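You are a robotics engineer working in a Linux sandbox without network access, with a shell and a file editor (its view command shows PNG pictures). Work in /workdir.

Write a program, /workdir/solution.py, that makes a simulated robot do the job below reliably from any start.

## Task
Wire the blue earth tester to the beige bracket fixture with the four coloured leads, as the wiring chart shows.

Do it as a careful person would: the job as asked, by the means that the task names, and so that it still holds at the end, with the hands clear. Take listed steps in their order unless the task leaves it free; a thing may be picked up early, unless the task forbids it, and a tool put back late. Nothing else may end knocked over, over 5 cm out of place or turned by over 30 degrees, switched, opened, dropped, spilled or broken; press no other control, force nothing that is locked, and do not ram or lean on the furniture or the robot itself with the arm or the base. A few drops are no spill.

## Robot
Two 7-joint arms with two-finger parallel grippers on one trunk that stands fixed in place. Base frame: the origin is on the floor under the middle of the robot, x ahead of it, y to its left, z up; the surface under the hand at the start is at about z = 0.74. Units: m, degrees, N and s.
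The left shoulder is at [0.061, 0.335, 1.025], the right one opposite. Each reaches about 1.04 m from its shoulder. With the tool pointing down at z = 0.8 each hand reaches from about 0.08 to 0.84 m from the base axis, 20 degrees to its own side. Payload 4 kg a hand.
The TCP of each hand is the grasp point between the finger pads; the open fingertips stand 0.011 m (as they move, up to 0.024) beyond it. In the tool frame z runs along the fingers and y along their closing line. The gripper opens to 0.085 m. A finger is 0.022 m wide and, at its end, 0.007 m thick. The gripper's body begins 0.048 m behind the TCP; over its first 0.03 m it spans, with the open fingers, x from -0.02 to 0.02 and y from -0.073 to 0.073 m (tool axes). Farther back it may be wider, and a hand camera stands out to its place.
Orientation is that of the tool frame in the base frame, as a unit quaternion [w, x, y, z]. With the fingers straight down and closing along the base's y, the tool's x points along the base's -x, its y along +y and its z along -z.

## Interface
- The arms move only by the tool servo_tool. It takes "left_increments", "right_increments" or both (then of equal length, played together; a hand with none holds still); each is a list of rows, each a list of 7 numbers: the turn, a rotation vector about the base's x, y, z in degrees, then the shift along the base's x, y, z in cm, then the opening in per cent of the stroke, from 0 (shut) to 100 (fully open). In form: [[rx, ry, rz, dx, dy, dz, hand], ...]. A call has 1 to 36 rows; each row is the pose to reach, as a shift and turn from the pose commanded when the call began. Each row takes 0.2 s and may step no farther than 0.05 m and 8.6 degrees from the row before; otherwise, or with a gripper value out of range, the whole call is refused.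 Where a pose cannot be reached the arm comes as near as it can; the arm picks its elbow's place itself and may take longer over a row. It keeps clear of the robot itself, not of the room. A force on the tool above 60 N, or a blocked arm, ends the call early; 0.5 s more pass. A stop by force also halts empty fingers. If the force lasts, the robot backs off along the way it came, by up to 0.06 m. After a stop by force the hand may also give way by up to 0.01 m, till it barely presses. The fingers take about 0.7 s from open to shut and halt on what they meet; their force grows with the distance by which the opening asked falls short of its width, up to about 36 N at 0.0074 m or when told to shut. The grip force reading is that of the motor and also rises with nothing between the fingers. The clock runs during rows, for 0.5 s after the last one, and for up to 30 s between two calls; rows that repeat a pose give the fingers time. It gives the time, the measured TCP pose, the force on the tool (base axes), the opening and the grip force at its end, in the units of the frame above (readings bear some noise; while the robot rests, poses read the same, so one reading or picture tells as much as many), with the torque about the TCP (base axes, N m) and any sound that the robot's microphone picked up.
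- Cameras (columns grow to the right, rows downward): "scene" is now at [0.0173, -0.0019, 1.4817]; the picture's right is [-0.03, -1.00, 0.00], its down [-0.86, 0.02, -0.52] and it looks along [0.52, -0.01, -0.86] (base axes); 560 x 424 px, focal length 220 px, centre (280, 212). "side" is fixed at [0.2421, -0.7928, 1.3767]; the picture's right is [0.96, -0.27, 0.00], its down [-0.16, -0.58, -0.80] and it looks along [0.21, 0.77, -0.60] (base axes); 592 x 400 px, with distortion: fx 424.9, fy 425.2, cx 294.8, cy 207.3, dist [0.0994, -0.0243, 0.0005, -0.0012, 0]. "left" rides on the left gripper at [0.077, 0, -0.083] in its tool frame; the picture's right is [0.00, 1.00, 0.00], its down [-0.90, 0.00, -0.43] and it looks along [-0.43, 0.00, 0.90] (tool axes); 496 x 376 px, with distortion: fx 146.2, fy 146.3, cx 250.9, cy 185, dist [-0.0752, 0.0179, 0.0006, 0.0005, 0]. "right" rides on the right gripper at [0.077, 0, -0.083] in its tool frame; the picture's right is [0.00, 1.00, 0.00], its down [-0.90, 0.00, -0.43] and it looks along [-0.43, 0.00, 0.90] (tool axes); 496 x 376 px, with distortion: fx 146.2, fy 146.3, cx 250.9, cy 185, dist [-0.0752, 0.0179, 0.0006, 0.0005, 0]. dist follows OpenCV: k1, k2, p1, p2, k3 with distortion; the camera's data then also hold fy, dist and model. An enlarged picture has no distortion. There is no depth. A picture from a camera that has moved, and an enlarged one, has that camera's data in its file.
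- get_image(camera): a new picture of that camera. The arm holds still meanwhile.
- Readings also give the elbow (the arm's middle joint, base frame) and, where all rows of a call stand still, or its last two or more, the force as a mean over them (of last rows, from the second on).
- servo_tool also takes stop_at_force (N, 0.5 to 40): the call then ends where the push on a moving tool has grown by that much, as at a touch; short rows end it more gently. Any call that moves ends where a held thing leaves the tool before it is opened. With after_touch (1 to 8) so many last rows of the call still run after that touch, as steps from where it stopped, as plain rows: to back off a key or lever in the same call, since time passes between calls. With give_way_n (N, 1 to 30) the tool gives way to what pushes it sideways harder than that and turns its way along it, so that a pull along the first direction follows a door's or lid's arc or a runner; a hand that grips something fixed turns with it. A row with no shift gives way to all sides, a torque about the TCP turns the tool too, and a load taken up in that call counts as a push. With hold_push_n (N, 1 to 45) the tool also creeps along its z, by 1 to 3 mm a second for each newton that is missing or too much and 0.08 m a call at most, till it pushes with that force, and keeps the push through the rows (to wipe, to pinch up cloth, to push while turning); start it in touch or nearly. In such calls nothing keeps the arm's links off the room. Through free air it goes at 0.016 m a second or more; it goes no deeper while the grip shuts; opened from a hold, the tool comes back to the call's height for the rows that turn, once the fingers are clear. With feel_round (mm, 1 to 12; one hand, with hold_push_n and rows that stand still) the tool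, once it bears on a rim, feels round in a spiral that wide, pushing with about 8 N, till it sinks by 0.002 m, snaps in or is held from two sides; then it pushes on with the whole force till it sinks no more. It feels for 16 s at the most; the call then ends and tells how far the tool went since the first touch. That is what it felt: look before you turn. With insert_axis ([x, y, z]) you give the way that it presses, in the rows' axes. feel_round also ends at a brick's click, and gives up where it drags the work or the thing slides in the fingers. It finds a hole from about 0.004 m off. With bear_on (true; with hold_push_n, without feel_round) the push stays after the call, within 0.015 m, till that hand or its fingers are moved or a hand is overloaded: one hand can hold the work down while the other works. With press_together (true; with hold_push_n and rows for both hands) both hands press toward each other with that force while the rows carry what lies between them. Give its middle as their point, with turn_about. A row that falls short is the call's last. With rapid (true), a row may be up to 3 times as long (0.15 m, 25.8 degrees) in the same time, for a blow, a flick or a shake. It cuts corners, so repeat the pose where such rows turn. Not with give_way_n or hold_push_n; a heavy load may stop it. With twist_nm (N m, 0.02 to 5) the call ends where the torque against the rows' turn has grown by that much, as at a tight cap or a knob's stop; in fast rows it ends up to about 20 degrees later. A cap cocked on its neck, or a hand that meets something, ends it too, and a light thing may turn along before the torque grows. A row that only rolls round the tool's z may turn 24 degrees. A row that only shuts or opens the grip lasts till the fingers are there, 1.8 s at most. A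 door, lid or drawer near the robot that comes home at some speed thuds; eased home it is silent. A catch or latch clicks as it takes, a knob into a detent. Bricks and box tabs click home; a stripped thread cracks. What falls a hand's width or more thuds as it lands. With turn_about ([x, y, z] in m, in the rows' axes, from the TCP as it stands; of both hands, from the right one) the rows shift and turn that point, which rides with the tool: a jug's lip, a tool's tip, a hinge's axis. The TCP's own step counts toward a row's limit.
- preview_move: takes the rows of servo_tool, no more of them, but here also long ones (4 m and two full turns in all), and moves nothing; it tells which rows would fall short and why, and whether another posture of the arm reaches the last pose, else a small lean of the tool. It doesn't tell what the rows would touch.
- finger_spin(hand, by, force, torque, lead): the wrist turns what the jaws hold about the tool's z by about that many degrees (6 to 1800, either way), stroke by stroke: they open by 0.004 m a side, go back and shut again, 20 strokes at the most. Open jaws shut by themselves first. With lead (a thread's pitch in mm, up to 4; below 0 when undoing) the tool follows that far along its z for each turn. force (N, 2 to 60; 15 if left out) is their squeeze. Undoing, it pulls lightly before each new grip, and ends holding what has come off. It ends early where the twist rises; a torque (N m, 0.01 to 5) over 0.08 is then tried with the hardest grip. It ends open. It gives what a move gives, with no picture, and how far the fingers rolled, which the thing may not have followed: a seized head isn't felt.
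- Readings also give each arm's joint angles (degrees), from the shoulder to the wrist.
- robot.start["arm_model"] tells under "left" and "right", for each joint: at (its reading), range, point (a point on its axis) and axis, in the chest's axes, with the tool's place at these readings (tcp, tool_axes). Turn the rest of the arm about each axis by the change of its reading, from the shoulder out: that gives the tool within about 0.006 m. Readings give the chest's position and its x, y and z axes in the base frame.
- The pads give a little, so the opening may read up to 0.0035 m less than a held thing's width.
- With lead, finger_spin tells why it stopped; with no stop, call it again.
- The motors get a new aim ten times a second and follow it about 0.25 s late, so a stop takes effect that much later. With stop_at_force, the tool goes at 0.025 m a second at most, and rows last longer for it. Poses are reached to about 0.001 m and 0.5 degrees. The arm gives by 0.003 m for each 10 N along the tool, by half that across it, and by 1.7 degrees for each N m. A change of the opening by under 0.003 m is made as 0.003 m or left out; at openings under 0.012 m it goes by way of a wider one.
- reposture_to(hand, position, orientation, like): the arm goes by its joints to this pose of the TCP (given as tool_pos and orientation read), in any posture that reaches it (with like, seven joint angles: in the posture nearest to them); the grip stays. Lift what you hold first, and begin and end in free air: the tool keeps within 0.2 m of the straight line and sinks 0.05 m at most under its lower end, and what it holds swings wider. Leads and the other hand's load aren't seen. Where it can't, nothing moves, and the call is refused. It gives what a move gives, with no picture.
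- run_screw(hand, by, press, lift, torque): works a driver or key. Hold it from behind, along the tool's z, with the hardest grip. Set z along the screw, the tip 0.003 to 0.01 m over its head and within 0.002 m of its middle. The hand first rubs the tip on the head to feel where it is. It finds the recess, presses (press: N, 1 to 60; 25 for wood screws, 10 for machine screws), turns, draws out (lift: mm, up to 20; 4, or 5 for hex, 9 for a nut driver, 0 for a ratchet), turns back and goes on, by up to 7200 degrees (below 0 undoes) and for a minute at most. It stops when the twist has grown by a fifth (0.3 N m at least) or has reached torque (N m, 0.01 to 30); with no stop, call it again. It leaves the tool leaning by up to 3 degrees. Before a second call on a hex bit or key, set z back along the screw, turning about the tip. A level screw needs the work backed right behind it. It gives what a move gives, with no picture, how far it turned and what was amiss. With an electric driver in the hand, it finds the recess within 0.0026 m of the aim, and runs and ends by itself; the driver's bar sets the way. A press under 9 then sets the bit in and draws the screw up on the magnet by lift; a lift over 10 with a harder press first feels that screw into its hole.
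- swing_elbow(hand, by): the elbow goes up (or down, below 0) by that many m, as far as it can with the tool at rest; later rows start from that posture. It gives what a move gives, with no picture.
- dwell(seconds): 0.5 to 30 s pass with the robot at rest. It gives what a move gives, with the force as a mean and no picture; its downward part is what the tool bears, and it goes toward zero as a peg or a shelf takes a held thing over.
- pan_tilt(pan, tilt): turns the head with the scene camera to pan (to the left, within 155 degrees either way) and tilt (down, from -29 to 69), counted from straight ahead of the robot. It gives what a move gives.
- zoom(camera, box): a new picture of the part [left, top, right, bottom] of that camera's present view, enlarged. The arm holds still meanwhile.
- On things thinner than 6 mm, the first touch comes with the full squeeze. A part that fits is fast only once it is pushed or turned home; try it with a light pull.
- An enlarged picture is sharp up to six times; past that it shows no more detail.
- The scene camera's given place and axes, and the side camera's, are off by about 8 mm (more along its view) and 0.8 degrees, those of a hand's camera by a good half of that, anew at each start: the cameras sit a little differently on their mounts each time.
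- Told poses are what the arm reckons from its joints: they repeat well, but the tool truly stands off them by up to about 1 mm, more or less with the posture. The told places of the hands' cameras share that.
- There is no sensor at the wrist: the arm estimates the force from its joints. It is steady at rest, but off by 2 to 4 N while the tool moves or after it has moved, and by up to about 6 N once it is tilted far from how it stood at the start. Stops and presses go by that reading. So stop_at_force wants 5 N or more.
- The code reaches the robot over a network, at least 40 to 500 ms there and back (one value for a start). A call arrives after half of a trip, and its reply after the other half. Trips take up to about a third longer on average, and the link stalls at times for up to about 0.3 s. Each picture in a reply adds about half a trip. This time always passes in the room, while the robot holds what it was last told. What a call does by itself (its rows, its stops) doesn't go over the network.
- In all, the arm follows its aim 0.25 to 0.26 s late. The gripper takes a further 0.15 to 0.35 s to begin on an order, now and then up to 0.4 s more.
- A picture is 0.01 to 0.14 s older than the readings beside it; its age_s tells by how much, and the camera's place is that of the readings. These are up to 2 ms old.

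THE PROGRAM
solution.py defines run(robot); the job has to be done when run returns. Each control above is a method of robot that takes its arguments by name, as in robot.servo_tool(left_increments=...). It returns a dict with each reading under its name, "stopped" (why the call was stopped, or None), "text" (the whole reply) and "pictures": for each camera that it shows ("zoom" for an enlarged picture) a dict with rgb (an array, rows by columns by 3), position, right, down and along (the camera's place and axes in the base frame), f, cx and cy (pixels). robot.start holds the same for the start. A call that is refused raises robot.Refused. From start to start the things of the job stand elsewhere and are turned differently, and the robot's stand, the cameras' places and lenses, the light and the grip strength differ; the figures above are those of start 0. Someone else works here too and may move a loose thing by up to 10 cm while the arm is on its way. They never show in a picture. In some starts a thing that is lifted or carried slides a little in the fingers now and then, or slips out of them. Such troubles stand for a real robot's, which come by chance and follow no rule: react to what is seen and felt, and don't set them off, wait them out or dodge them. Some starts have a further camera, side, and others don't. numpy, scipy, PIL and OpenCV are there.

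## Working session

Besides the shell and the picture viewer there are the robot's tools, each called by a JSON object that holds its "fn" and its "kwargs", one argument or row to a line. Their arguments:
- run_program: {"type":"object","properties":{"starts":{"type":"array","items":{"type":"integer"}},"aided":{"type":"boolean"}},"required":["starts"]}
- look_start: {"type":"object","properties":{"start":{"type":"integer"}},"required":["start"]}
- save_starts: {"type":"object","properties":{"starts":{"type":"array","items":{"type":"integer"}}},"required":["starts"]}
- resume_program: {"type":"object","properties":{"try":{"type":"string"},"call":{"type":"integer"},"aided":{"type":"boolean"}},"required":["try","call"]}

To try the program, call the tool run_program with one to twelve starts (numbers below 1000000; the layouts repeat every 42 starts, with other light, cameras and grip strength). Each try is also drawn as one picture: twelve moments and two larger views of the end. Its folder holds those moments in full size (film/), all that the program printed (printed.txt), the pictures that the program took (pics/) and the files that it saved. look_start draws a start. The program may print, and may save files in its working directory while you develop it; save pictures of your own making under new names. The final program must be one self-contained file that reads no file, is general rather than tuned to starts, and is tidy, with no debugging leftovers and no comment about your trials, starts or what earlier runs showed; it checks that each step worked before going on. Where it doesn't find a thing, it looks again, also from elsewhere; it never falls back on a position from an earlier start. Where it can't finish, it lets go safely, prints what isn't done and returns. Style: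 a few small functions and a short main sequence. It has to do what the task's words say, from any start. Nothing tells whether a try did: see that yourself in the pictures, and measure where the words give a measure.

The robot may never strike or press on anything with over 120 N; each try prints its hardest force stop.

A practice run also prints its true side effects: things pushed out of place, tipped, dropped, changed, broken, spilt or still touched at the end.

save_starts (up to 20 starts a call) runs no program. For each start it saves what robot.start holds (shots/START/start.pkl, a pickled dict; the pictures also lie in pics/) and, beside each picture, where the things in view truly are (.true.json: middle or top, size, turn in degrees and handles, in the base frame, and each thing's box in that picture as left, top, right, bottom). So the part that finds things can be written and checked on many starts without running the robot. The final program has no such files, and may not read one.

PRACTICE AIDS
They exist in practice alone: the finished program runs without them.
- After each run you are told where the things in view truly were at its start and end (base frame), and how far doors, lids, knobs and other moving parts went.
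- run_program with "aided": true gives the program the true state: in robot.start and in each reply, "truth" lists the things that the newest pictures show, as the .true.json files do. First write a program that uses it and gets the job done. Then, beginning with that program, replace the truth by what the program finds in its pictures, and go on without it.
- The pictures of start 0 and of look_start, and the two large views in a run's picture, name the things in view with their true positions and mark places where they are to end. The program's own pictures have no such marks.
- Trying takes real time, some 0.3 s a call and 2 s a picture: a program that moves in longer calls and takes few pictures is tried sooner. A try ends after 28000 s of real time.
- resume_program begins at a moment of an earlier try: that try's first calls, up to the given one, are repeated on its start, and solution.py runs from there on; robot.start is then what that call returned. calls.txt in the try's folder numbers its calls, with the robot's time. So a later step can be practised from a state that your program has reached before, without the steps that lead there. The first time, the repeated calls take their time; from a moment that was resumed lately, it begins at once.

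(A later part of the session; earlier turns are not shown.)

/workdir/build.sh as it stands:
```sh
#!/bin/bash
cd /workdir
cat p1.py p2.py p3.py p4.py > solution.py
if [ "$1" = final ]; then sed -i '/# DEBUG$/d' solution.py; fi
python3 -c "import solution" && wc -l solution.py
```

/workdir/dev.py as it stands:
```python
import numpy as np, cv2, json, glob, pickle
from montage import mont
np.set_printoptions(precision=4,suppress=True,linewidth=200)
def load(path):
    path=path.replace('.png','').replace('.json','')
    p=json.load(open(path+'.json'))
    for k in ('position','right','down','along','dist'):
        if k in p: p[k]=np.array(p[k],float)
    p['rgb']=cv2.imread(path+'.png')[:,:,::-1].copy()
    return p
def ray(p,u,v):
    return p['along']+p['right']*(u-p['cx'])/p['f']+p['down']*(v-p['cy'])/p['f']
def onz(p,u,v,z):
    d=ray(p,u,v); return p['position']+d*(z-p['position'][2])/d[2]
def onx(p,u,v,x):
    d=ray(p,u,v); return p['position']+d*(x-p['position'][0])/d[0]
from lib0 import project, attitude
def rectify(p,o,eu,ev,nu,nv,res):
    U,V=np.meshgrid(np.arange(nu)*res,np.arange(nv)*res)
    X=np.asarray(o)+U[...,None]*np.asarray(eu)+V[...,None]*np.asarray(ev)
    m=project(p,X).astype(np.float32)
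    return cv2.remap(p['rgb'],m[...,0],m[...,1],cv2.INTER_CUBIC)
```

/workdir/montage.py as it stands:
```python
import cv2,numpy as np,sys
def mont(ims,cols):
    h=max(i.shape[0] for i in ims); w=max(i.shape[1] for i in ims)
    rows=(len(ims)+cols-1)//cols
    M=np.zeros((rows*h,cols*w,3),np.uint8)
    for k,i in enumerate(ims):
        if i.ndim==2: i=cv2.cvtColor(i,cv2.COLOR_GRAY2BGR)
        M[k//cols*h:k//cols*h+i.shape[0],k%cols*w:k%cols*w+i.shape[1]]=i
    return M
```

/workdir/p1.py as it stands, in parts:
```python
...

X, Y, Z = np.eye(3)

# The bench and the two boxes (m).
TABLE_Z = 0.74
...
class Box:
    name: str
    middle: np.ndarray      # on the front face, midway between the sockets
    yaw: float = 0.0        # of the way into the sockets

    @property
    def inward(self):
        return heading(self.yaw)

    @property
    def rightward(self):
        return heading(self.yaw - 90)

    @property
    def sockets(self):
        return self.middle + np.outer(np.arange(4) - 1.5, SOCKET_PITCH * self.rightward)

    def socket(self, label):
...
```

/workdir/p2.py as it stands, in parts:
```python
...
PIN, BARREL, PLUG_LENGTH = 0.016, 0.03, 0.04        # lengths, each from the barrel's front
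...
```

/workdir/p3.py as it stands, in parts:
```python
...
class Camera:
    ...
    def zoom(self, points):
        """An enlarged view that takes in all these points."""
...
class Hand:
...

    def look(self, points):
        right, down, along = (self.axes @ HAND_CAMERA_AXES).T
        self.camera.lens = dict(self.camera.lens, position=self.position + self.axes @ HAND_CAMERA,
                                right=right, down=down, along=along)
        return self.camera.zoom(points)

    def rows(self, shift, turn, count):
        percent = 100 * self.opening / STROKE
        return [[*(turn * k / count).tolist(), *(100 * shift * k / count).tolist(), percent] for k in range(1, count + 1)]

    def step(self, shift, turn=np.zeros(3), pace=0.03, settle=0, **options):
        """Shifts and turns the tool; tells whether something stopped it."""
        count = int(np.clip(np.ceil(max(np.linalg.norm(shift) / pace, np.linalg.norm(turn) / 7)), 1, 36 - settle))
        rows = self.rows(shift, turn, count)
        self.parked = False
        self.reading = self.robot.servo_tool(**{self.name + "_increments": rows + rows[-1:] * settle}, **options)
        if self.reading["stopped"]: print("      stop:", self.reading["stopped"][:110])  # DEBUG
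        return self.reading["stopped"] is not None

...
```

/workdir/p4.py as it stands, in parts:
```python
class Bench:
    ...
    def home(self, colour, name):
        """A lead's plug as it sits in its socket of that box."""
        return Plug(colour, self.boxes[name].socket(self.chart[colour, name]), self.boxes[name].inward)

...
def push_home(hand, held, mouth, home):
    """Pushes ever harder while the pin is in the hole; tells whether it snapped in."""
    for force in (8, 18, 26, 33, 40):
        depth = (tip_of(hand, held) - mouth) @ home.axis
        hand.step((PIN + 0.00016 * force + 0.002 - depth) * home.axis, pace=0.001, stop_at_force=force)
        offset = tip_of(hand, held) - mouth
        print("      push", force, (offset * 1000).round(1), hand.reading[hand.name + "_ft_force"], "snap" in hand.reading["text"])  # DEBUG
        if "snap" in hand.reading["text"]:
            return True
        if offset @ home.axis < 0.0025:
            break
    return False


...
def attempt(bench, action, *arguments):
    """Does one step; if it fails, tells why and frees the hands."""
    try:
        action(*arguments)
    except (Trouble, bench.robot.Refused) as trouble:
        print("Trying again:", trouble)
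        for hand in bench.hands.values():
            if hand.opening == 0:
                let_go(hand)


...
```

```bash
cd /workdir; python3 - <<'E'
import re
for f in ('p3.py','p4.py'):
    L=open(f).read().split('\n')
    L=[l.replace('print(','log(') if l.endswith('# DEBUG') else l for l in L]
    s='\n'.join(L)
    open(f,'w').write(s)
s=open('p1.py').read()
s=s.replace("X, Y, Z = np.eye(3)\n","X, Y, Z = np.eye(3)\ndef log(*a): print(*a, file=open('log.txt', 'a'))  # DEBUG\n")
open('p1.py','w').write(s)
s=open('p3.py').read()
s=s.replace('''if self.reading["stopped"]: log("      stop:", self.reading["stopped"][:110])''','''if self.reading["stopped"] and "as was asked" not in self.reading["stopped"]: log("      stop:", self.reading["stopped"][:200])  # DEBUG
        if not self.reading["stopped"] and "stop_at_force" not in options and np.linalg.norm(self.position - goal) > 0.003: log("      SHORT", goal.round(3), self.position, self.reading[self.name + "_joint angles"])''')
s=s.replace("        rows = self.rows(shift, turn, count)\n","        rows = self.rows(shift, turn, count)\n        goal = self.position + shift  # DEBUG\n")
s=s.replace('''    def look(self, points):''','''    @property
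    def force(self):
        return np.array(self.reading[self.name + "_ft_force"])

    def look(self, points):''')
open('p3.py','w').write(s)
s=open('p4.py').read()
s=s.replace('''        hand.step((PIN + 0.00016 * force + 0.002 - depth) * home.axis, pace=0.001, stop_at_force=force)''','''        more = float(np.clip(force + hand.force @ home.axis, 6, 40))
        hand.step((PIN + 0.00016 * more + 0.002 - depth) * home.axis, pace=0.001, stop_at_force=more)''')
s=s.replace("for force in (8, 18, 26, 33, 40):","for force in (8, 20, 28, 36, 45):")
s=s.replace('''        print("Trying again:", trouble)
''','''        print("Trying again:", trouble)
        log("   TROUBLE", trouble)  # DEBUG
''')
s=s.replace('''log("==", round(bench.hands[name].reading["t"])''','''log("==", round(max(h.reading["t"] for h in bench.hands.values()))''')
open('p4.py','w').write(s)
E
./build.sh; grep -n "DEBUG" p3.py
```

```text
967 solution.py
75:        goal = self.position + shift  # DEBUG
78:        if self.reading["stopped"] and "as was asked" not in self.reading["stopped"]: log("      stop:", self.reading["stopped"][:200])  # DEBUG
79:        if not self.reading["stopped"] and "stop_at_force" not in options and np.linalg.norm(self.position - goal) > 0.003: log("      SHORT", goal.round(3), self.position, self.reading[self.name + "_joint angles"])  # DEBUG
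```

{"fn": "run_program", "kwargs": {
  "starts": [1,2,3,4,5,6,7,8,9,10,11,12]
}}

```text
start 1: the program ran to its end; ended at 562 s after 293 calls; force stops 0; side effects: none; picture: runs/015_start1/film.png
truly, at the start (base frame, m): red test lead middle [0.362, -0.152, 0.743]; red plug middle [0.379, 0.102, 0.746], turned -20.0 degrees; red plug middle [0.38, -0.406, 0.746], turned -160.0 degrees; yellow test lead middle [0.478, -0.117, 0.742]; yellow plug middle [0.473, 0.187, 0.746], turned -16.0 degrees; yellow plug middle [0.52, -0.419, 0.746], turned -156.0 degrees; green test lead middle [0.283, -0.167, 0.743]; green plug middle [0.309, 0.036, 0.746], turned -22.0 degrees; green plug middle [0.294, -0.372, 0.746], turned -162.0 degrees; blue test lead middle [0.421, -0.201, 0.743]; blue plug middle [0.432, 0.053, 0.746], turned -18.0 degrees; blue plug middle [0.447, -0.455, 0.746], turned -158.0 degrees
truly, at the end (base frame, m): red test lead middle [0.494, -0.098, 0.771]; red plug middle [0.572, 0.103, 0.785], turned -89.0 degrees; red plug middle [0.573, -0.299, 0.785], turned -90.0 degrees; yellow test lead middle [0.467, -0.175, 0.758]; yellow plug middle [0.573, 0.051, 0.785], turned -90.0 degrees; yellow plug middle [0.573, -0.403, 0.785], turned -90.0 degrees; green test lead middle [0.48, -0.125, 0.768]; green plug middle [0.573, -0.001, 0.785], turned -90.0 degrees; green plug middle [0.573, -0.247, 0.785], turned -90.0 degrees; blue test lead middle [0.459, -0.202, 0.758]; blue plug middle [0.573, -0.053, 0.785], turned -90.0 degrees; blue plug middle [0.573, -0.351, 0.785], turned -90.0 degrees; piercing punch middle [0.485, 0.806, 0.768], turned -90.0 degrees; ring gauge middle [0.325, -0.94, 0.751], turned -90.0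 degrees; piercing punch middle [0.485, 0.854, 0.768], turned -90.0 degrees
All four leads are wired as the chart shows.

start 2: the program ran to its end; ended at 701 s after 364 calls; force stops 0; side effects: none; picture: runs/015_start2/film.png
truly, at the start (base frame, m): red test lead middle [0.414, 0.02, 0.743]; red plug middle [0.426, 0.274, 0.746], turned -19.0 degrees; red plug middle [0.439, -0.234, 0.746], turned -159.0 degrees; yellow test lead middle [0.58, 0.041, 0.742]; yellow plug middle [0.62, 0.342, 0.746], turned -24.0 degrees; yellow plug middle [0.577, -0.264, 0.746], turned -164.0 degrees; green test lead middle [0.338, 0.003, 0.743]; green plug middle [0.348, 0.207, 0.746], turned -18.0 degrees; green plug middle [0.365, -0.2, 0.746], turned -158.0 degrees; blue test lead middle [0.52, 0.086, 0.743]; blue plug middle [0.486, 0.338, 0.746], turned -8.0 degrees; blue plug middle [0.59, -0.158, 0.747], turned -147.0 degrees
truly, at the end (base frame, m): red test lead middle [0.545, 0.052, 0.771]; red plug middle [0.623, 0.253, 0.785], turned -90.0 degrees; red plug middle [0.623, -0.149, 0.785], turned -90.0 degrees; yellow test lead middle [0.519, -0.028, 0.756]; yellow plug middle [0.623, 0.201, 0.785], turned -90.0 degrees; yellow plug middle [0.623, -0.253, 0.785], turned -90.0 degrees; green test lead middle [0.53, 0.025, 0.768]; green plug middle [0.623, 0.149, 0.785], turned -90.0 degrees; green plug middle [0.623, -0.097, 0.785], turned -90.0 degrees; blue test lead middle [0.511, -0.044, 0.758]; blue plug middle [0.623, 0.097, 0.785], turned -90.0 degrees; blue plug middle [0.621, -0.201, 0.785], turned -90.0 degrees; ring gauge middle [0.375, -0.79, 0.751], turned -90.0 degrees; thick pin gauge middle [0.37, -0.86, 0.762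], turned -90.0 degrees; block gauge middle [0.37, -0.935, 0.752], turned -12.0 degrees
All four leads are wired as the chart shows.

start 3: the program ran to its end; ended at 876 s after 426 calls; force stops 0; side effects: none; picture: runs/015_start3/film.png
truly, at the start (base frame, m): red test lead middle [0.397, -0.025, 0.743]; red plug middle [0.398, 0.229, 0.746], turned -16.0 degrees; red plug middle [0.43, -0.278, 0.746], turned -156.0 degrees; yellow test lead middle [0.558, -0.06, 0.742]; yellow plug middle [0.549, 0.245, 0.746], turned -15.0 degrees; yellow plug middle [0.603, -0.361, 0.746], turned -155.0 degrees; green test lead middle [0.341, -0.058, 0.743]; green plug middle [0.36, 0.145, 0.746], turned -20.0 degrees; green plug middle [0.361, -0.262, 0.746], turned -160.0 degrees; blue test lead middle [0.499, 0.066, 0.743]; blue plug middle [0.483, 0.32, 0.746], turned -12.0 degrees; blue plug middle [0.553, -0.183, 0.746], turned -152.0 degrees
truly, at the end (base frame, m): red test lead middle [0.547, 0.004, 0.767]; red plug middle [0.623, 0.203, 0.785], turned -90.0 degrees; red plug middle [0.623, -0.199, 0.785], turned -90.0 degrees; yellow test lead middle [0.526, -0.072, 0.763]; yellow plug middle [0.623, 0.151, 0.785], turned -90.0 degrees; yellow plug middle [0.623, -0.303, 0.785], turned -90.0 degrees; green test lead middle [0.53, -0.026, 0.768]; green plug middle [0.623, 0.099, 0.785], turned -90.0 degrees; green plug middle [0.623, -0.147, 0.785], turned -90.0 degrees; blue test lead middle [0.514, -0.1, 0.757]; blue plug middle [0.623, 0.047, 0.785], turned -90.0 degrees; blue plug middle [0.623, -0.251, 0.785], turned -90.0 degrees; ring gauge middle [0.375, -0.84, 0.751], turned -90.0 degrees; thick pin gauge middle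 [0.37, -0.91, 0.762], turned -90.0 degrees
Trying again: the lead caught on something or slipped out
Trying again: the yellow cable doesn't lie free
Trying again: the yellow cable doesn't lie free
Trying again: the yellow cable doesn't lie free
Trying again: the yellow cable doesn't lie free
Trying again: the yellow cable doesn't lie free
Trying again: the yellow cable doesn't lie free
Trying again: the yellow cable doesn't lie free
Trying again: the yellow cable doesn't lie free
Trying again: the yellow cable doesn't lie free
Trying again: the yellow cable doesn't lie free
All four leads are wired as the chart shows.

start 4: the program ran to its end; ended at 592 s after 301 calls; force stops 0; side effects: none; picture: runs/015_start4/film.png
truly, at the start (base frame, m): red test lead middle [0.386, -0.187, 0.743]; red plug middle [0.433, 0.063, 0.746], turned -27.0 degrees; red plug middle [0.375, -0.441, 0.746], turned -167.0 degrees; yellow test lead middle [0.574, -0.232, 0.742]; yellow plug middle [0.566, 0.072, 0.746], turned -15.0 degrees; yellow plug middle [0.619, -0.533, 0.746], turned -155.0 degrees; green test lead middle [0.345, -0.059, 0.743]; green plug middle [0.384, 0.142, 0.746], turned -26.0 degrees; green plug middle [0.344, -0.264, 0.746], turned -166.0 degrees; blue test lead middle [0.512, -0.208, 0.743]; blue plug middle [0.495, 0.046, 0.746], turned -12.0 degrees; blue plug middle [0.567, -0.457, 0.746], turned -152.0 degrees
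truly, at the end (base frame, m): red test lead middle [0.544, -0.098, 0.771]; red plug middle [0.623, 0.103, 0.785], turned -90.0 degrees; red plug middle [0.622, -0.299, 0.785], turned -90.0 degrees; yellow test lead middle [0.517, -0.176, 0.758]; yellow plug middle [0.623, 0.051, 0.785], turned -90.0 degrees; yellow plug middle [0.623, -0.403, 0.785], turned -90.0 degrees; green test lead middle [0.53, -0.125, 0.768]; green plug middle [0.622, -0.001, 0.785], turned -90.0 degrees; green plug middle [0.623, -0.247, 0.785], turned -90.0 degrees; blue test lead middle [0.51, -0.205, 0.758]; blue plug middle [0.622, -0.053, 0.785], turned -90.0 degrees; blue plug middle [0.623, -0.351, 0.785], turned -90.0 degrees; ring gauge middle [0.375, -0.94, 0.751], turned -90.0 degrees; piercing punch middle [0.535, 0.806, 0.768], turned -90.0 degrees
All four leads are wired as the chart shows.

start 5: the program crashed; ended at 81 s after 26 calls; force stops 0; side effects: none; picture: runs/015_start5/film.png
truly, at the start (base frame, m): red test lead middle [0.331, -0.052, 0.743]; red plug middle [0.369, 0.2, 0.746], turned -25.0 degrees; red plug middle [0.328, -0.306, 0.746], turned -165.0 degrees; yellow test lead middle [0.489, -0.065, 0.742]; yellow plug middle [0.537, 0.236, 0.746], turned -25.0 degrees; yellow plug middle [0.479, -0.369, 0.746], turned -165.0 degrees; green test lead middle [0.244, -0.083, 0.743]; green plug middle [0.274, 0.119, 0.746], turned -23.0 degrees; green plug middle [0.252, -0.288, 0.746], turned -163.0 degrees; blue test lead middle [0.448, -0.196, 0.743]; blue plug middle [0.479, 0.057, 0.746], turned -23.0 degrees; blue plug middle [0.454, -0.45, 0.746], turned -163.0 degrees
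truly, at the end (base frame, m): red test lead middle [0.331, -0.052, 0.743]; red plug middle [0.369, 0.2, 0.746], turned -25.0 degrees; red plug middle [0.328, -0.306, 0.746], turned -165.0 degrees; yellow test lead middle [0.489, -0.065, 0.742]; yellow plug middle [0.537, 0.236, 0.746], turned -25.0 degrees; yellow plug middle [0.479, -0.369, 0.746], turned -165.0 degrees; green test lead middle [0.244, -0.083, 0.743]; green plug middle [0.274, 0.119, 0.746], turned -23.0 degrees; green plug middle [0.252, -0.288, 0.746], turned -163.0 degrees; blue test lead middle [0.448, -0.196, 0.743]; blue plug middle [0.479, 0.057, 0.746], turned -23.0 degrees; blue plug middle [0.454, -0.45, 0.746], turned -163.0 degrees; piercing punch middle [0.435, 0.806, 0.768], turned -90.0 degrees; piercing punch middle [0.435, 0.854, 0.768], turned -90.0 degrees; ring gauge middle [0.275, -0.94, 0.751], turned -90.0 degrees; thick pin gauge middle [0.27, -1.01, 0.762], turned -90.0 degrees
Trying again: the tester's sockets weren't seen
Trying again: the tester's sockets weren't seen
Trying again: the tester's sockets weren't seen
  return _methods._mean(a, axis=axis, dtype=dtype,
  ret = ret.dtype.type(ret / rcount)
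Traceback (most recent call last):
  File "solution.py", line 964, in run
    bench.survey()  # DEBUG
    ~~~~~~~~~~~~^^
  File "solution.py", line 603, in survey
    middle = np.append(self.middle[:2] + [(BOX_DEPTH - BENCH_FRONT) / 2, 0], TABLE_Z)
                       ~~~~~~~~~~~^^^^
IndexError: invalid index to scalar variable.

start 6: the program ran to its end; ended at 835 s after 394 calls; force stops 0; side effects: none; picture: runs/015_start6/film.png
truly, at the start (base frame, m): red test lead middle [0.313, -0.114, 0.743]; red plug middle [0.323, 0.14, 0.746], turned -18.0 degrees; red plug middle [0.339, -0.367, 0.746], turned -158.0 degrees; yellow test lead middle [0.434, -0.1, 0.742]; yellow plug middle [0.433, 0.205, 0.746], turned -16.0 degrees; yellow plug middle [0.472, -0.402, 0.746], turned -156.0 degrees; green test lead middle [0.235, -0.097, 0.743]; green plug middle [0.266, 0.105, 0.746], turned -23.0 degrees; green plug middle [0.242, -0.302, 0.746], turned -163.0 degrees; blue test lead middle [0.489, -0.033, 0.743]; blue plug middle [0.544, 0.216, 0.746], turned -28.0 degrees; blue plug middle [0.471, -0.286, 0.746], turned -168.0 degrees
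truly, at the end (base frame, m): red test lead middle [0.443, -0.096, 0.77]; red plug middle [0.523, 0.103, 0.785], turned -90.0 degrees; red plug middle [0.523, -0.299, 0.785], turned -90.0 degrees; yellow test lead middle [0.423, -0.182, 0.76]; yellow plug middle [0.523, 0.051, 0.785], turned -90.0 degrees; yellow plug middle [0.522, -0.403, 0.785], turned -90.0 degrees; green test lead middle [0.429, -0.124, 0.768]; green plug middle [0.522, -0.001, 0.785], turned -90.0 degrees; green plug middle [0.523, -0.247, 0.785], turned -90.0 degrees; blue test lead middle [0.411, -0.199, 0.757]; blue plug middle [0.523, -0.053, 0.785], turned -90.0 degrees; blue plug middle [0.523, -0.351, 0.785], turned -90.0 degrees; piercing punch middle [0.435, 0.806, 0.768], turned -90.0 degrees; piercing punch middle [0.435, 0.854, 0.768], turned -90.0 degrees
All four leads are wired as the chart shows.

start 7: the program ran to its end; ended at 775 s after 381 calls; force stops 0; side effects: none; picture: runs/015_start7/film.png
truly, at the start (base frame, m): red test lead middle [0.463, -0.122, 0.743]; red plug middle [0.474, 0.132, 0.746], turned -19.0 degrees; red plug middle [0.487, -0.375, 0.746], turned -159.0 degrees; yellow test lead middle [0.54, -0.029, 0.742]; yellow plug middle [0.511, 0.274, 0.746], turned -11.0 degrees; yellow plug middle [0.605, -0.326, 0.746], turned -151.0 degrees; green test lead middle [0.395, 0.004, 0.743]; green plug middle [0.409, 0.208, 0.746], turned -19.0 degrees; green plug middle [0.418, -0.199, 0.746], turned -159.0 degrees; blue test lead middle [0.608, -0.216, 0.745]; blue plug middle [0.63, 0.039, 0.746], turned -19.0 degrees; blue plug middle [0.641, -0.468, 0.746], turned -159.0 degrees
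truly, at the end (base frame, m): red test lead middle [0.594, -0.047, 0.77]; red plug middle [0.673, 0.153, 0.785], turned -89.0 degrees; red plug middle [0.672, -0.249, 0.785], turned -90.0 degrees; yellow test lead middle [0.566, -0.124, 0.759]; yellow plug middle [0.673, 0.101, 0.785], turned -90.0 degrees; yellow plug middle [0.673, -0.353, 0.785], turned -90.0 degrees; green test lead middle [0.581, -0.076, 0.766]; green plug middle [0.673, 0.049, 0.785], turned -90.0 degrees; green plug middle [0.673, -0.197, 0.785], turned -90.0 degrees; blue test lead middle [0.564, -0.169, 0.759]; blue plug middle [0.673, -0.003, 0.785], turned -90.0 degrees; blue plug middle [0.673, -0.301, 0.785], turned -90.0 degrees; ring gauge middle [0.425, -0.89, 0.751], turned -90.0 degrees
Trying again: the yellow lead has no free stretch to take it by
Trying again: the yellow lead has no free stretch to take it by
All four leads are wired as the chart shows.

start 8: the program ran to its end; ended at 808 s after 386 calls; force stops 0; side effects: none; picture: runs/015_start8/film.png
truly, at the start (base frame, m): red test lead middle [0.457, -0.22, 0.743]; red plug middle [0.48, 0.033, 0.746], turned -21.0 degrees; red plug middle [0.469, -0.475, 0.746], turned -161.0 degrees; yellow test lead middle [0.656, -0.196, 0.742]; yellow plug middle [0.645, 0.109, 0.746], turned -12.0 degrees; yellow plug middle [0.702, -0.497, 0.746], turned -155.0 degrees; green test lead middle [0.416, -0.088, 0.743]; green plug middle [0.456, 0.113, 0.746], turned -26.0 degrees; green plug middle [0.413, -0.292, 0.746], turned -166.0 degrees; blue test lead middle [0.551, -0.233, 0.743]; blue plug middle [0.619, 0.013, 0.746], turned -30.0 degrees; blue plug middle [0.517, -0.485, 0.746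], turned -172.0 degrees
truly, at the end (base frame, m): red test lead middle [0.595, -0.097, 0.769]; red plug middle [0.673, 0.103, 0.785], turned -90.0 degrees; red plug middle [0.672, -0.299, 0.785], turned -90.0 degrees; yellow test lead middle [0.575, -0.186, 0.765]; yellow plug middle [0.673, 0.051, 0.785], turned 90.0 degrees; yellow plug middle [0.673, -0.403, 0.785], turned 90.0 degrees; green test lead middle [0.581, -0.125, 0.766]; green plug middle [0.673, -0.001, 0.785], turned -90.0 degrees; green plug middle [0.673, -0.247, 0.785], turned -90.0 degrees; blue test lead middle [0.56, -0.207, 0.756]; blue plug middle [0.673, -0.053, 0.785], turned -90.0 degrees; blue plug middle [0.672, -0.351, 0.785], turned -90.0 degrees
Trying again: the yellow lead has no free stretch to take it by
Trying again: the yellow lead has no free stretch to take it by
Trying again: the yellow lead has no free stretch to take it by
Trying again: the yellow lead has no free stretch to take it by
Trying again: the yellow lead has no free stretch to take it by
Trying again: it found no way there; nothing moved
Trying again: the yellow lead has no free stretch to take it by
All four leads are wired as the chart shows.

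start 9: the program ran to its end; ended at 626 s after 328 calls; force stops 0; side effects: none; picture: runs/015_start9/film.png
truly, at the start (base frame, m): red test lead middle [0.462, -0.062, 0.743]; red plug middle [0.475, 0.191, 0.746], turned -19.0 degrees; red plug middle [0.484, -0.316, 0.746], turned -159.0 degrees; yellow test lead middle [0.603, 0.072, 0.742]; yellow plug middle [0.603, 0.376, 0.746], turned -17.0 degrees; yellow plug middle [0.639, -0.231, 0.746], turned -157.0 degrees; green test lead middle [0.392, 0.016, 0.743]; green plug middle [0.405, 0.22, 0.746], turned -19.0 degrees; green plug middle [0.416, -0.187, 0.746], turned -158.0 degrees; blue test lead middle [0.528, 0.043, 0.743]; blue plug middle [0.57, 0.294, 0.746], turned -25.0 degrees; blue plug middle [0.523, -0.212, 0.746], turned -165.0 degrees
truly, at the end (base frame, m): red test lead middle [0.594, 0.002, 0.771]; red plug middle [0.672, 0.203, 0.785], turned -89.0 degrees; red plug middle [0.673, -0.199, 0.785], turned -90.0 degrees; yellow test lead middle [0.568, -0.076, 0.757]; yellow plug middle [0.673, 0.151, 0.785], turned -90.0 degrees; yellow plug middle [0.673, -0.303, 0.785], turned -90.0 degrees; green test lead middle [0.58, -0.025, 0.768]; green plug middle [0.673, 0.099, 0.785], turned -90.0 degrees; green plug middle [0.673, -0.147, 0.785], turned -90.0 degrees; blue test lead middle [0.561, -0.096, 0.757]; blue plug middle [0.673, 0.047, 0.785], turned -90.0 degrees; blue plug middle [0.673, -0.251, 0.785], turned -90.0 degrees; ring gauge middle [0.425, -0.84, 0.751], turned -90.0 degrees; thick pin gauge middle [0.42, -0.91, 0.762], turned -90.0 degrees
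All four leads are wired as the chart shows.

start 10: the program ran to its end; ended at 810 s after 401 calls; force stops 0; side effects: none; picture: runs/015_start10/film.png
truly, at the start (base frame, m): red test lead middle [0.359, -0.042, 0.743]; red plug middle [0.368, 0.212, 0.747], turned -18.0 degrees; red plug middle [0.386, -0.295, 0.746], turned -158.0 degrees; yellow test lead middle [0.382, 0.036, 0.742]; yellow plug middle [0.346, 0.338, 0.746], turned -10.0 degrees; yellow plug middle [0.454, -0.26, 0.746], turned -150.0 degrees; green test lead middle [0.301, -0.158, 0.743]; green plug middle [0.32, 0.045, 0.746], turned -20.0 degrees; green plug middle [0.32, -0.363, 0.746], turned -160.0 degrees; blue test lead middle [0.495, -0.162, 0.743]; blue plug middle [0.514, 0.092, 0.746], turned -20.0 degrees; blue plug middle [0.514, -0.415, 0.746], turned -160.0 degrees
truly, at the end (base frame, m): red test lead middle [0.495, -0.047, 0.768]; red plug middle [0.573, 0.153, 0.785], turned -90.0 degrees; red plug middle [0.573, -0.249, 0.785], turned -90.0 degrees; yellow test lead middle [0.479, -0.125, 0.762]; yellow plug middle [0.573, 0.101, 0.785], turned -90.0 degrees; yellow plug middle [0.573, -0.353, 0.785], turned -90.0 degrees; green test lead middle [0.48, -0.074, 0.766]; green plug middle [0.573, 0.049, 0.785], turned -90.0 degrees; green plug middle [0.573, -0.197, 0.785], turned -90.0 degrees; blue test lead middle [0.461, -0.149, 0.756]; blue plug middle [0.573, -0.003, 0.785], turned -90.0 degrees; blue plug middle [0.573, -0.301, 0.785], turned -90.0 degrees; ring gauge middle [0.325, -0.89, 0.751], turned -90.0 degrees; thick pin gauge middle [0.32, -0.96, 0.762], turned -90.0 degrees; piercing punch middle [0.485, 0.856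, 0.768], turned -90.0 degrees; piercing punch middle [0.485, 0.904, 0.768], turned -90.0 degrees
Trying again: the pin didn't meet the box
Trying again: the red plug sits too deep in the fingers
All four leads are wired as the chart shows.

start 11: the program crashed; ended at 66 s after 26 calls; force stops 0; side effects: none; picture: runs/015_start11/film.png
truly, at the start (base frame, m): red test lead middle [0.417, -0.223, 0.743]; red plug middle [0.425, 0.031, 0.746], turned -18.0 degrees; red plug middle [0.443, -0.476, 0.746], turned -158.0 degrees; yellow test lead middle [0.564, -0.199, 0.742]; yellow plug middle [0.581, 0.105, 0.746], turned -20.0 degrees; yellow plug middle [0.585, -0.503, 0.746], turned -160.0 degrees; green test lead middle [0.324, -0.111, 0.743]; green plug middle [0.342, 0.093, 0.746], turned -20.0 degrees; green plug middle [0.344, -0.315, 0.746], turned -160.0 degrees; blue test lead middle [0.454, -0.029, 0.742]; blue plug middle [0.449, 0.225, 0.746], turned -17.0 degrees; blue plug middle [0.477, -0.282, 0.746], turned -157.0 degrees
truly, at the end (base frame, m): red test lead middle [0.417, -0.223, 0.743]; red plug middle [0.425, 0.031, 0.746], turned -18.0 degrees; red plug middle [0.443, -0.476, 0.746], turned -158.0 degrees; yellow test lead middle [0.564, -0.199, 0.742]; yellow plug middle [0.581, 0.105, 0.746], turned -20.0 degrees; yellow plug middle [0.585, -0.503, 0.746], turned -160.0 degrees; green test lead middle [0.324, -0.111, 0.743]; green plug middle [0.342, 0.093, 0.746], turned -20.0 degrees; green plug middle [0.344, -0.315, 0.746], turned -160.0 degrees; blue test lead middle [0.454, -0.029, 0.742]; blue plug middle [0.449, 0.225, 0.746], turned -17.0 degrees; blue plug middle [0.477, -0.282,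 0.746], turned -157.0 degrees; ring gauge middle [0.375, -0.94, 0.751], turned -90.0 degrees; piercing punch middle [0.535, 0.806, 0.768], turned -90.0 degrees
Trying again: the tester's sockets weren't seen
Trying again: the tester's sockets weren't seen
Trying again: the tester's sockets weren't seen
  return _methods._mean(a, axis=axis, dtype=dtype,
  ret = ret.dtype.type(ret / rcount)
Traceback (most recent call last):
  File "solution.py", line 964, in run
    bench.survey()  # DEBUG
    ~~~~~~~~~~~~^^
  File "solution.py", line 603, in survey
    middle = np.append(self.middle[:2] + [(BOX_DEPTH - BENCH_FRONT) / 2, 0], TABLE_Z)
                       ~~~~~~~~~~~^^^^
IndexError: invalid index to scalar variable.

start 12: the program ran to its end; ended at 59 s after 36 calls; force stops 0; side effects: none; picture: runs/015_start12/film.png
truly, at the start (base frame, m): red test lead middle [0.539, -0.05, 0.743]; red plug middle [0.5, 0.202, 0.746], turned -5.0 degrees; red plug middle [0.574, -0.302, 0.746], turned -167.0 degrees; yellow test lead middle [0.631, -0.237, 0.742]; yellow plug middle [0.597, 0.065, 0.746], turned -13.0 degrees; yellow plug middle [0.693, -0.535, 0.746], turned -151.0 degrees; green test lead middle [0.416, -0.145, 0.743]; green plug middle [0.435, 0.058, 0.746], turned -20.0 degrees; green plug middle [0.435, -0.35, 0.746], turned -160.0 degrees; blue test lead middle [0.461, -0.074, 0.742]; blue plug middle [0.439, 0.179, 0.746], turned -14.0 degrees; blue plug middle [0.492, -0.325, 0.746], turned -154.0 degrees
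truly, at the end (base frame, m): red test lead middle [0.539, -0.05, 0.743]; red plug middle [0.5, 0.202, 0.746], turned -5.0 degrees; red plug middle [0.574, -0.302, 0.746], turned -167.0 degrees; yellow test lead middle [0.631, -0.237, 0.742]; yellow plug middle [0.597, 0.065, 0.746], turned -13.0 degrees; yellow plug middle [0.693, -0.535, 0.746], turned -151.0 degrees; green test lead middle [0.416, -0.145, 0.743]; green plug middle [0.435, 0.058, 0.746], turned -20.0 degrees; green plug middle [0.435, -0.35, 0.746], turned -160.0 degrees; blue test lead middle [0.461, -0.074, 0.742]; blue plug middle [0.439, 0.179, 0.746], turned -14.0 degrees; blue plug middle [0.492, -0.325, 0.746], turned -154.0 degrees
Trying again: a thing that was looked for isn't in the picture
Trying again: the tester's sockets weren't seen
Trying again: the tester's sockets weren't seen
Not done: the boxes or the chart weren't made out.
```

```bash
cd /workdir; for s in 5 11 12; do echo == $s; cat runs/015_start$s/calls.txt | tr '\n' ';' | cut -c1-900; echo; ls runs/015_start$s/pics | grep png | tr '\n' ' '; cat runs/015_start$s/log.txt | cut -c1-300; done; python3 -c "
from dev import *
ims=[]
for s in (5,11,12):
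    z=sorted(glob.glob(f'runs/015_start{s}/pics/*zoom.png'))
    ims+=[cv2.imread(f) for f in (z[0],z[1],z[-1])]
cv2.imwrite('view/a.png',mont(ims,3))"
```

```text
== 5
1 5.7 s reposture_to;2 21.2 s reposture_to;3 22.8 s pan_tilt;4 23.3 s get_image;5 24.0 s zoom;6 30.6 s reposture_to;7 32.2 s servo_tool;8 32.8 s zoom;9 34.6 s servo_tool;10 40.9 s reposture_to;11 42.6 s pan_tilt;12 43.3 s get_image;13 44.1 s zoom;14 50.7 s reposture_to;15 52.4 s servo_tool;16 52.9 s zoom;17 54.9 s servo_tool;18 61.2 s reposture_to;19 63.0 s pan_tilt;20 63.5 s get_image;21 64.2 s zoom;22 70.7 s reposture_to;23 72.3 s servo_tool;24 72.8 s zoom;25 74.6 s servo_tool;26 80.8 s reposture_to;

000_left.png 000_right.png 000_scene.png 000_side.png 006_scene.png 007_zoom.png 011_zoom.png 016_scene.png 017_zoom.png 021_zoom.png 026_scene.png 027_zoom.png 031_zoom.png    TROUBLE the tester's sockets weren't seen
   TROUBLE the tester's sockets weren't seen
   TROUBLE the tester's sockets weren't seen
{} {} [array([0., 0., 0., 0., 0., 0.]), array([0., 0., 0., 0., 0., 0.])]
== 11
1 4.7 s reposture_to;2 14.6 s reposture_to;3 16.1 s pan_tilt;4 16.4 s get_image;5 17.0 s zoom;6 22.6 s reposture_to;7 24.1 s servo_tool;8 24.5 s zoom;9 26.1 s servo_tool;10 31.6 s reposture_to;11 33.0 s pan_tilt;12 33.5 s get_image;13 34.0 s zoom;14 39.6 s reposture_to;15 41.1 s servo_tool;16 41.5 s zoom;17 43.2 s servo_tool;18 48.6 s reposture_to;19 50.3 s pan_tilt;20 50.6 s get_image;21 51.2 s zoom;22 56.8 s reposture_to;23 58.3 s servo_tool;24 58.7 s zoom;25 60.3 s servo_tool;26 65.7 s reposture_to;

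000_left.png 000_right.png 000_scene.png 000_side.png 005_scene.png 006_zoom.png 010_zoom.png 015_scene.png 016_zoom.png 020_zoom.png 025_scene.png 026_zoom.png 030_zoom.png    TROUBLE the tester's sockets weren't seen
   TROUBLE the tester's sockets weren't seen
   TROUBLE the tester's sockets weren't seen
{} {} [array([0., 0., 0., 0., 0., 0.]), array([0., 0., 0., 0., 0., 0.])]
== 12
1 5.2 s reposture_to;2 9.5 s reposture_to;3 11.2 s pan_tilt;4 11.5 s get_image;5 12.0 s zoom;6 17.3 s reposture_to;7 18.7 s servo_tool;8 19.1 s zoom;9 21.1 s servo_tool;10 21.4 s zoom;11 24.0 s servo_tool;12 24.3 s zoom;13 26.2 s servo_tool;14 26.5 s zoom;15 28.4 s servo_tool;16 33.6 s reposture_to;17 37.7 s reposture_to;18 39.1 s servo_tool;19 39.5 s zoom;20 41.5 s servo_tool;21 41.8 s zoom;22 44.4 s servo_tool;23 44.7 s zoom;24 46.5 s servo_tool;25 46.9 s zoom;26 48.8 s servo_tool;27 52.0 s reposture_to;28 52.5 s zoom;29 54.1 s pan_tilt;30 54.4 s get_image;31 54.9 s zoom;32 56.6 s pan_tilt;33 56.9 s get_image;34 57.4 s zoom;35 57.9 s zoom;36 58.4 s zoom;

000_left.png 000_right.png 000_scene.png 000_side.png 006_scene.png 007_zoom.png 011_zoom.png 013_zoom.png 016_zoom.png 018_zoom.png 025_zoom.png 027_zoom.png 030_zoom.png 032_zoom.png 036_zoom.png 038_scene.png 039_zoom.png 041_scene.png 042_zoom.png 043_zoom.png 044_zoom.png    TROUBLE a thing that was looked for isn't in the picture
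   TROUBLE the tester's sockets weren't seen
   TROUBLE the tester's sockets weren't seen
{'tester': Box(name='tester', middle=array([0.68575466, 0.07708195, 0.78502415]), yaw=np.float64(0.3742927966856278)), 'fixture': Box(name='fixture', middle=array([ 0.68501752, -0.32464373,  0.78525103]), yaw=np.float64(0.04430785658175197))} {} [array([-0.0012,  0.0042, -0.0009, -0.0039, -0.0019,  
```

View /workdir/view/a.png

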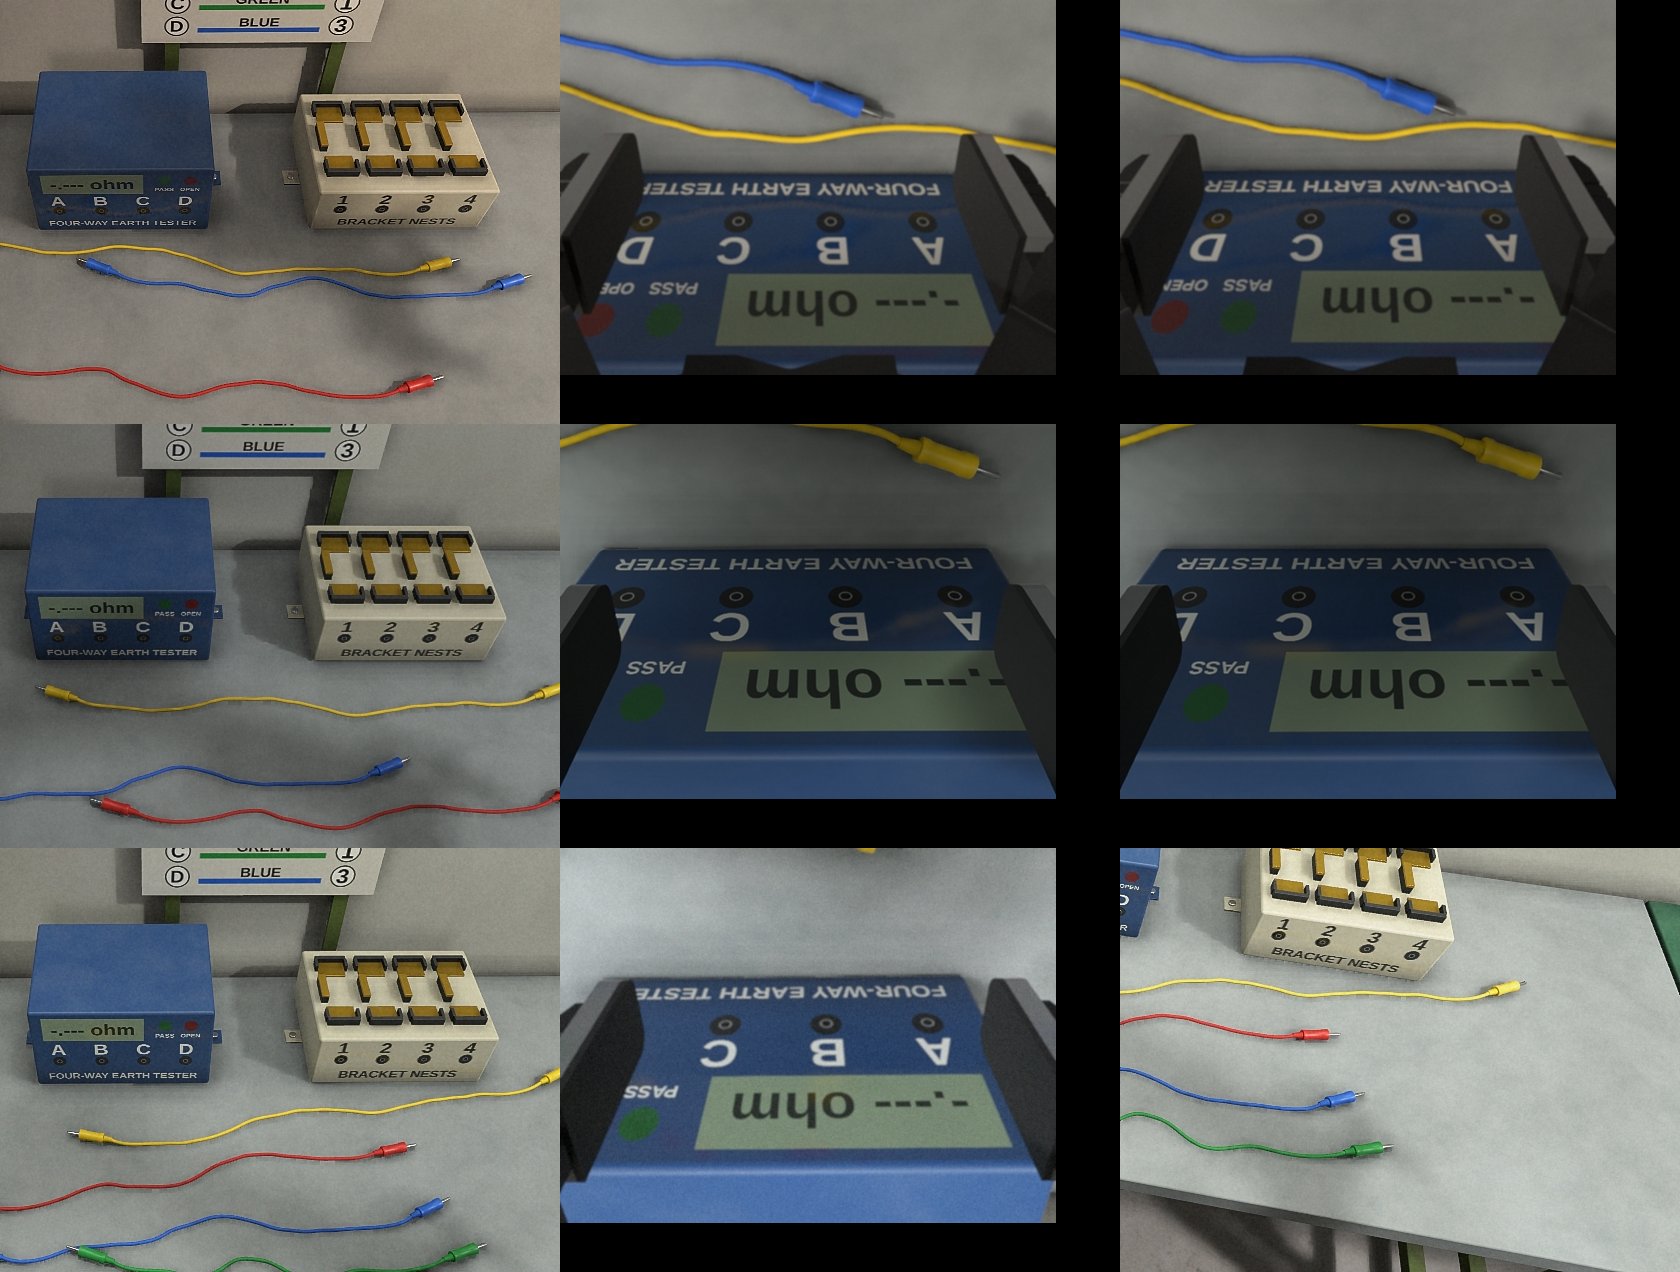

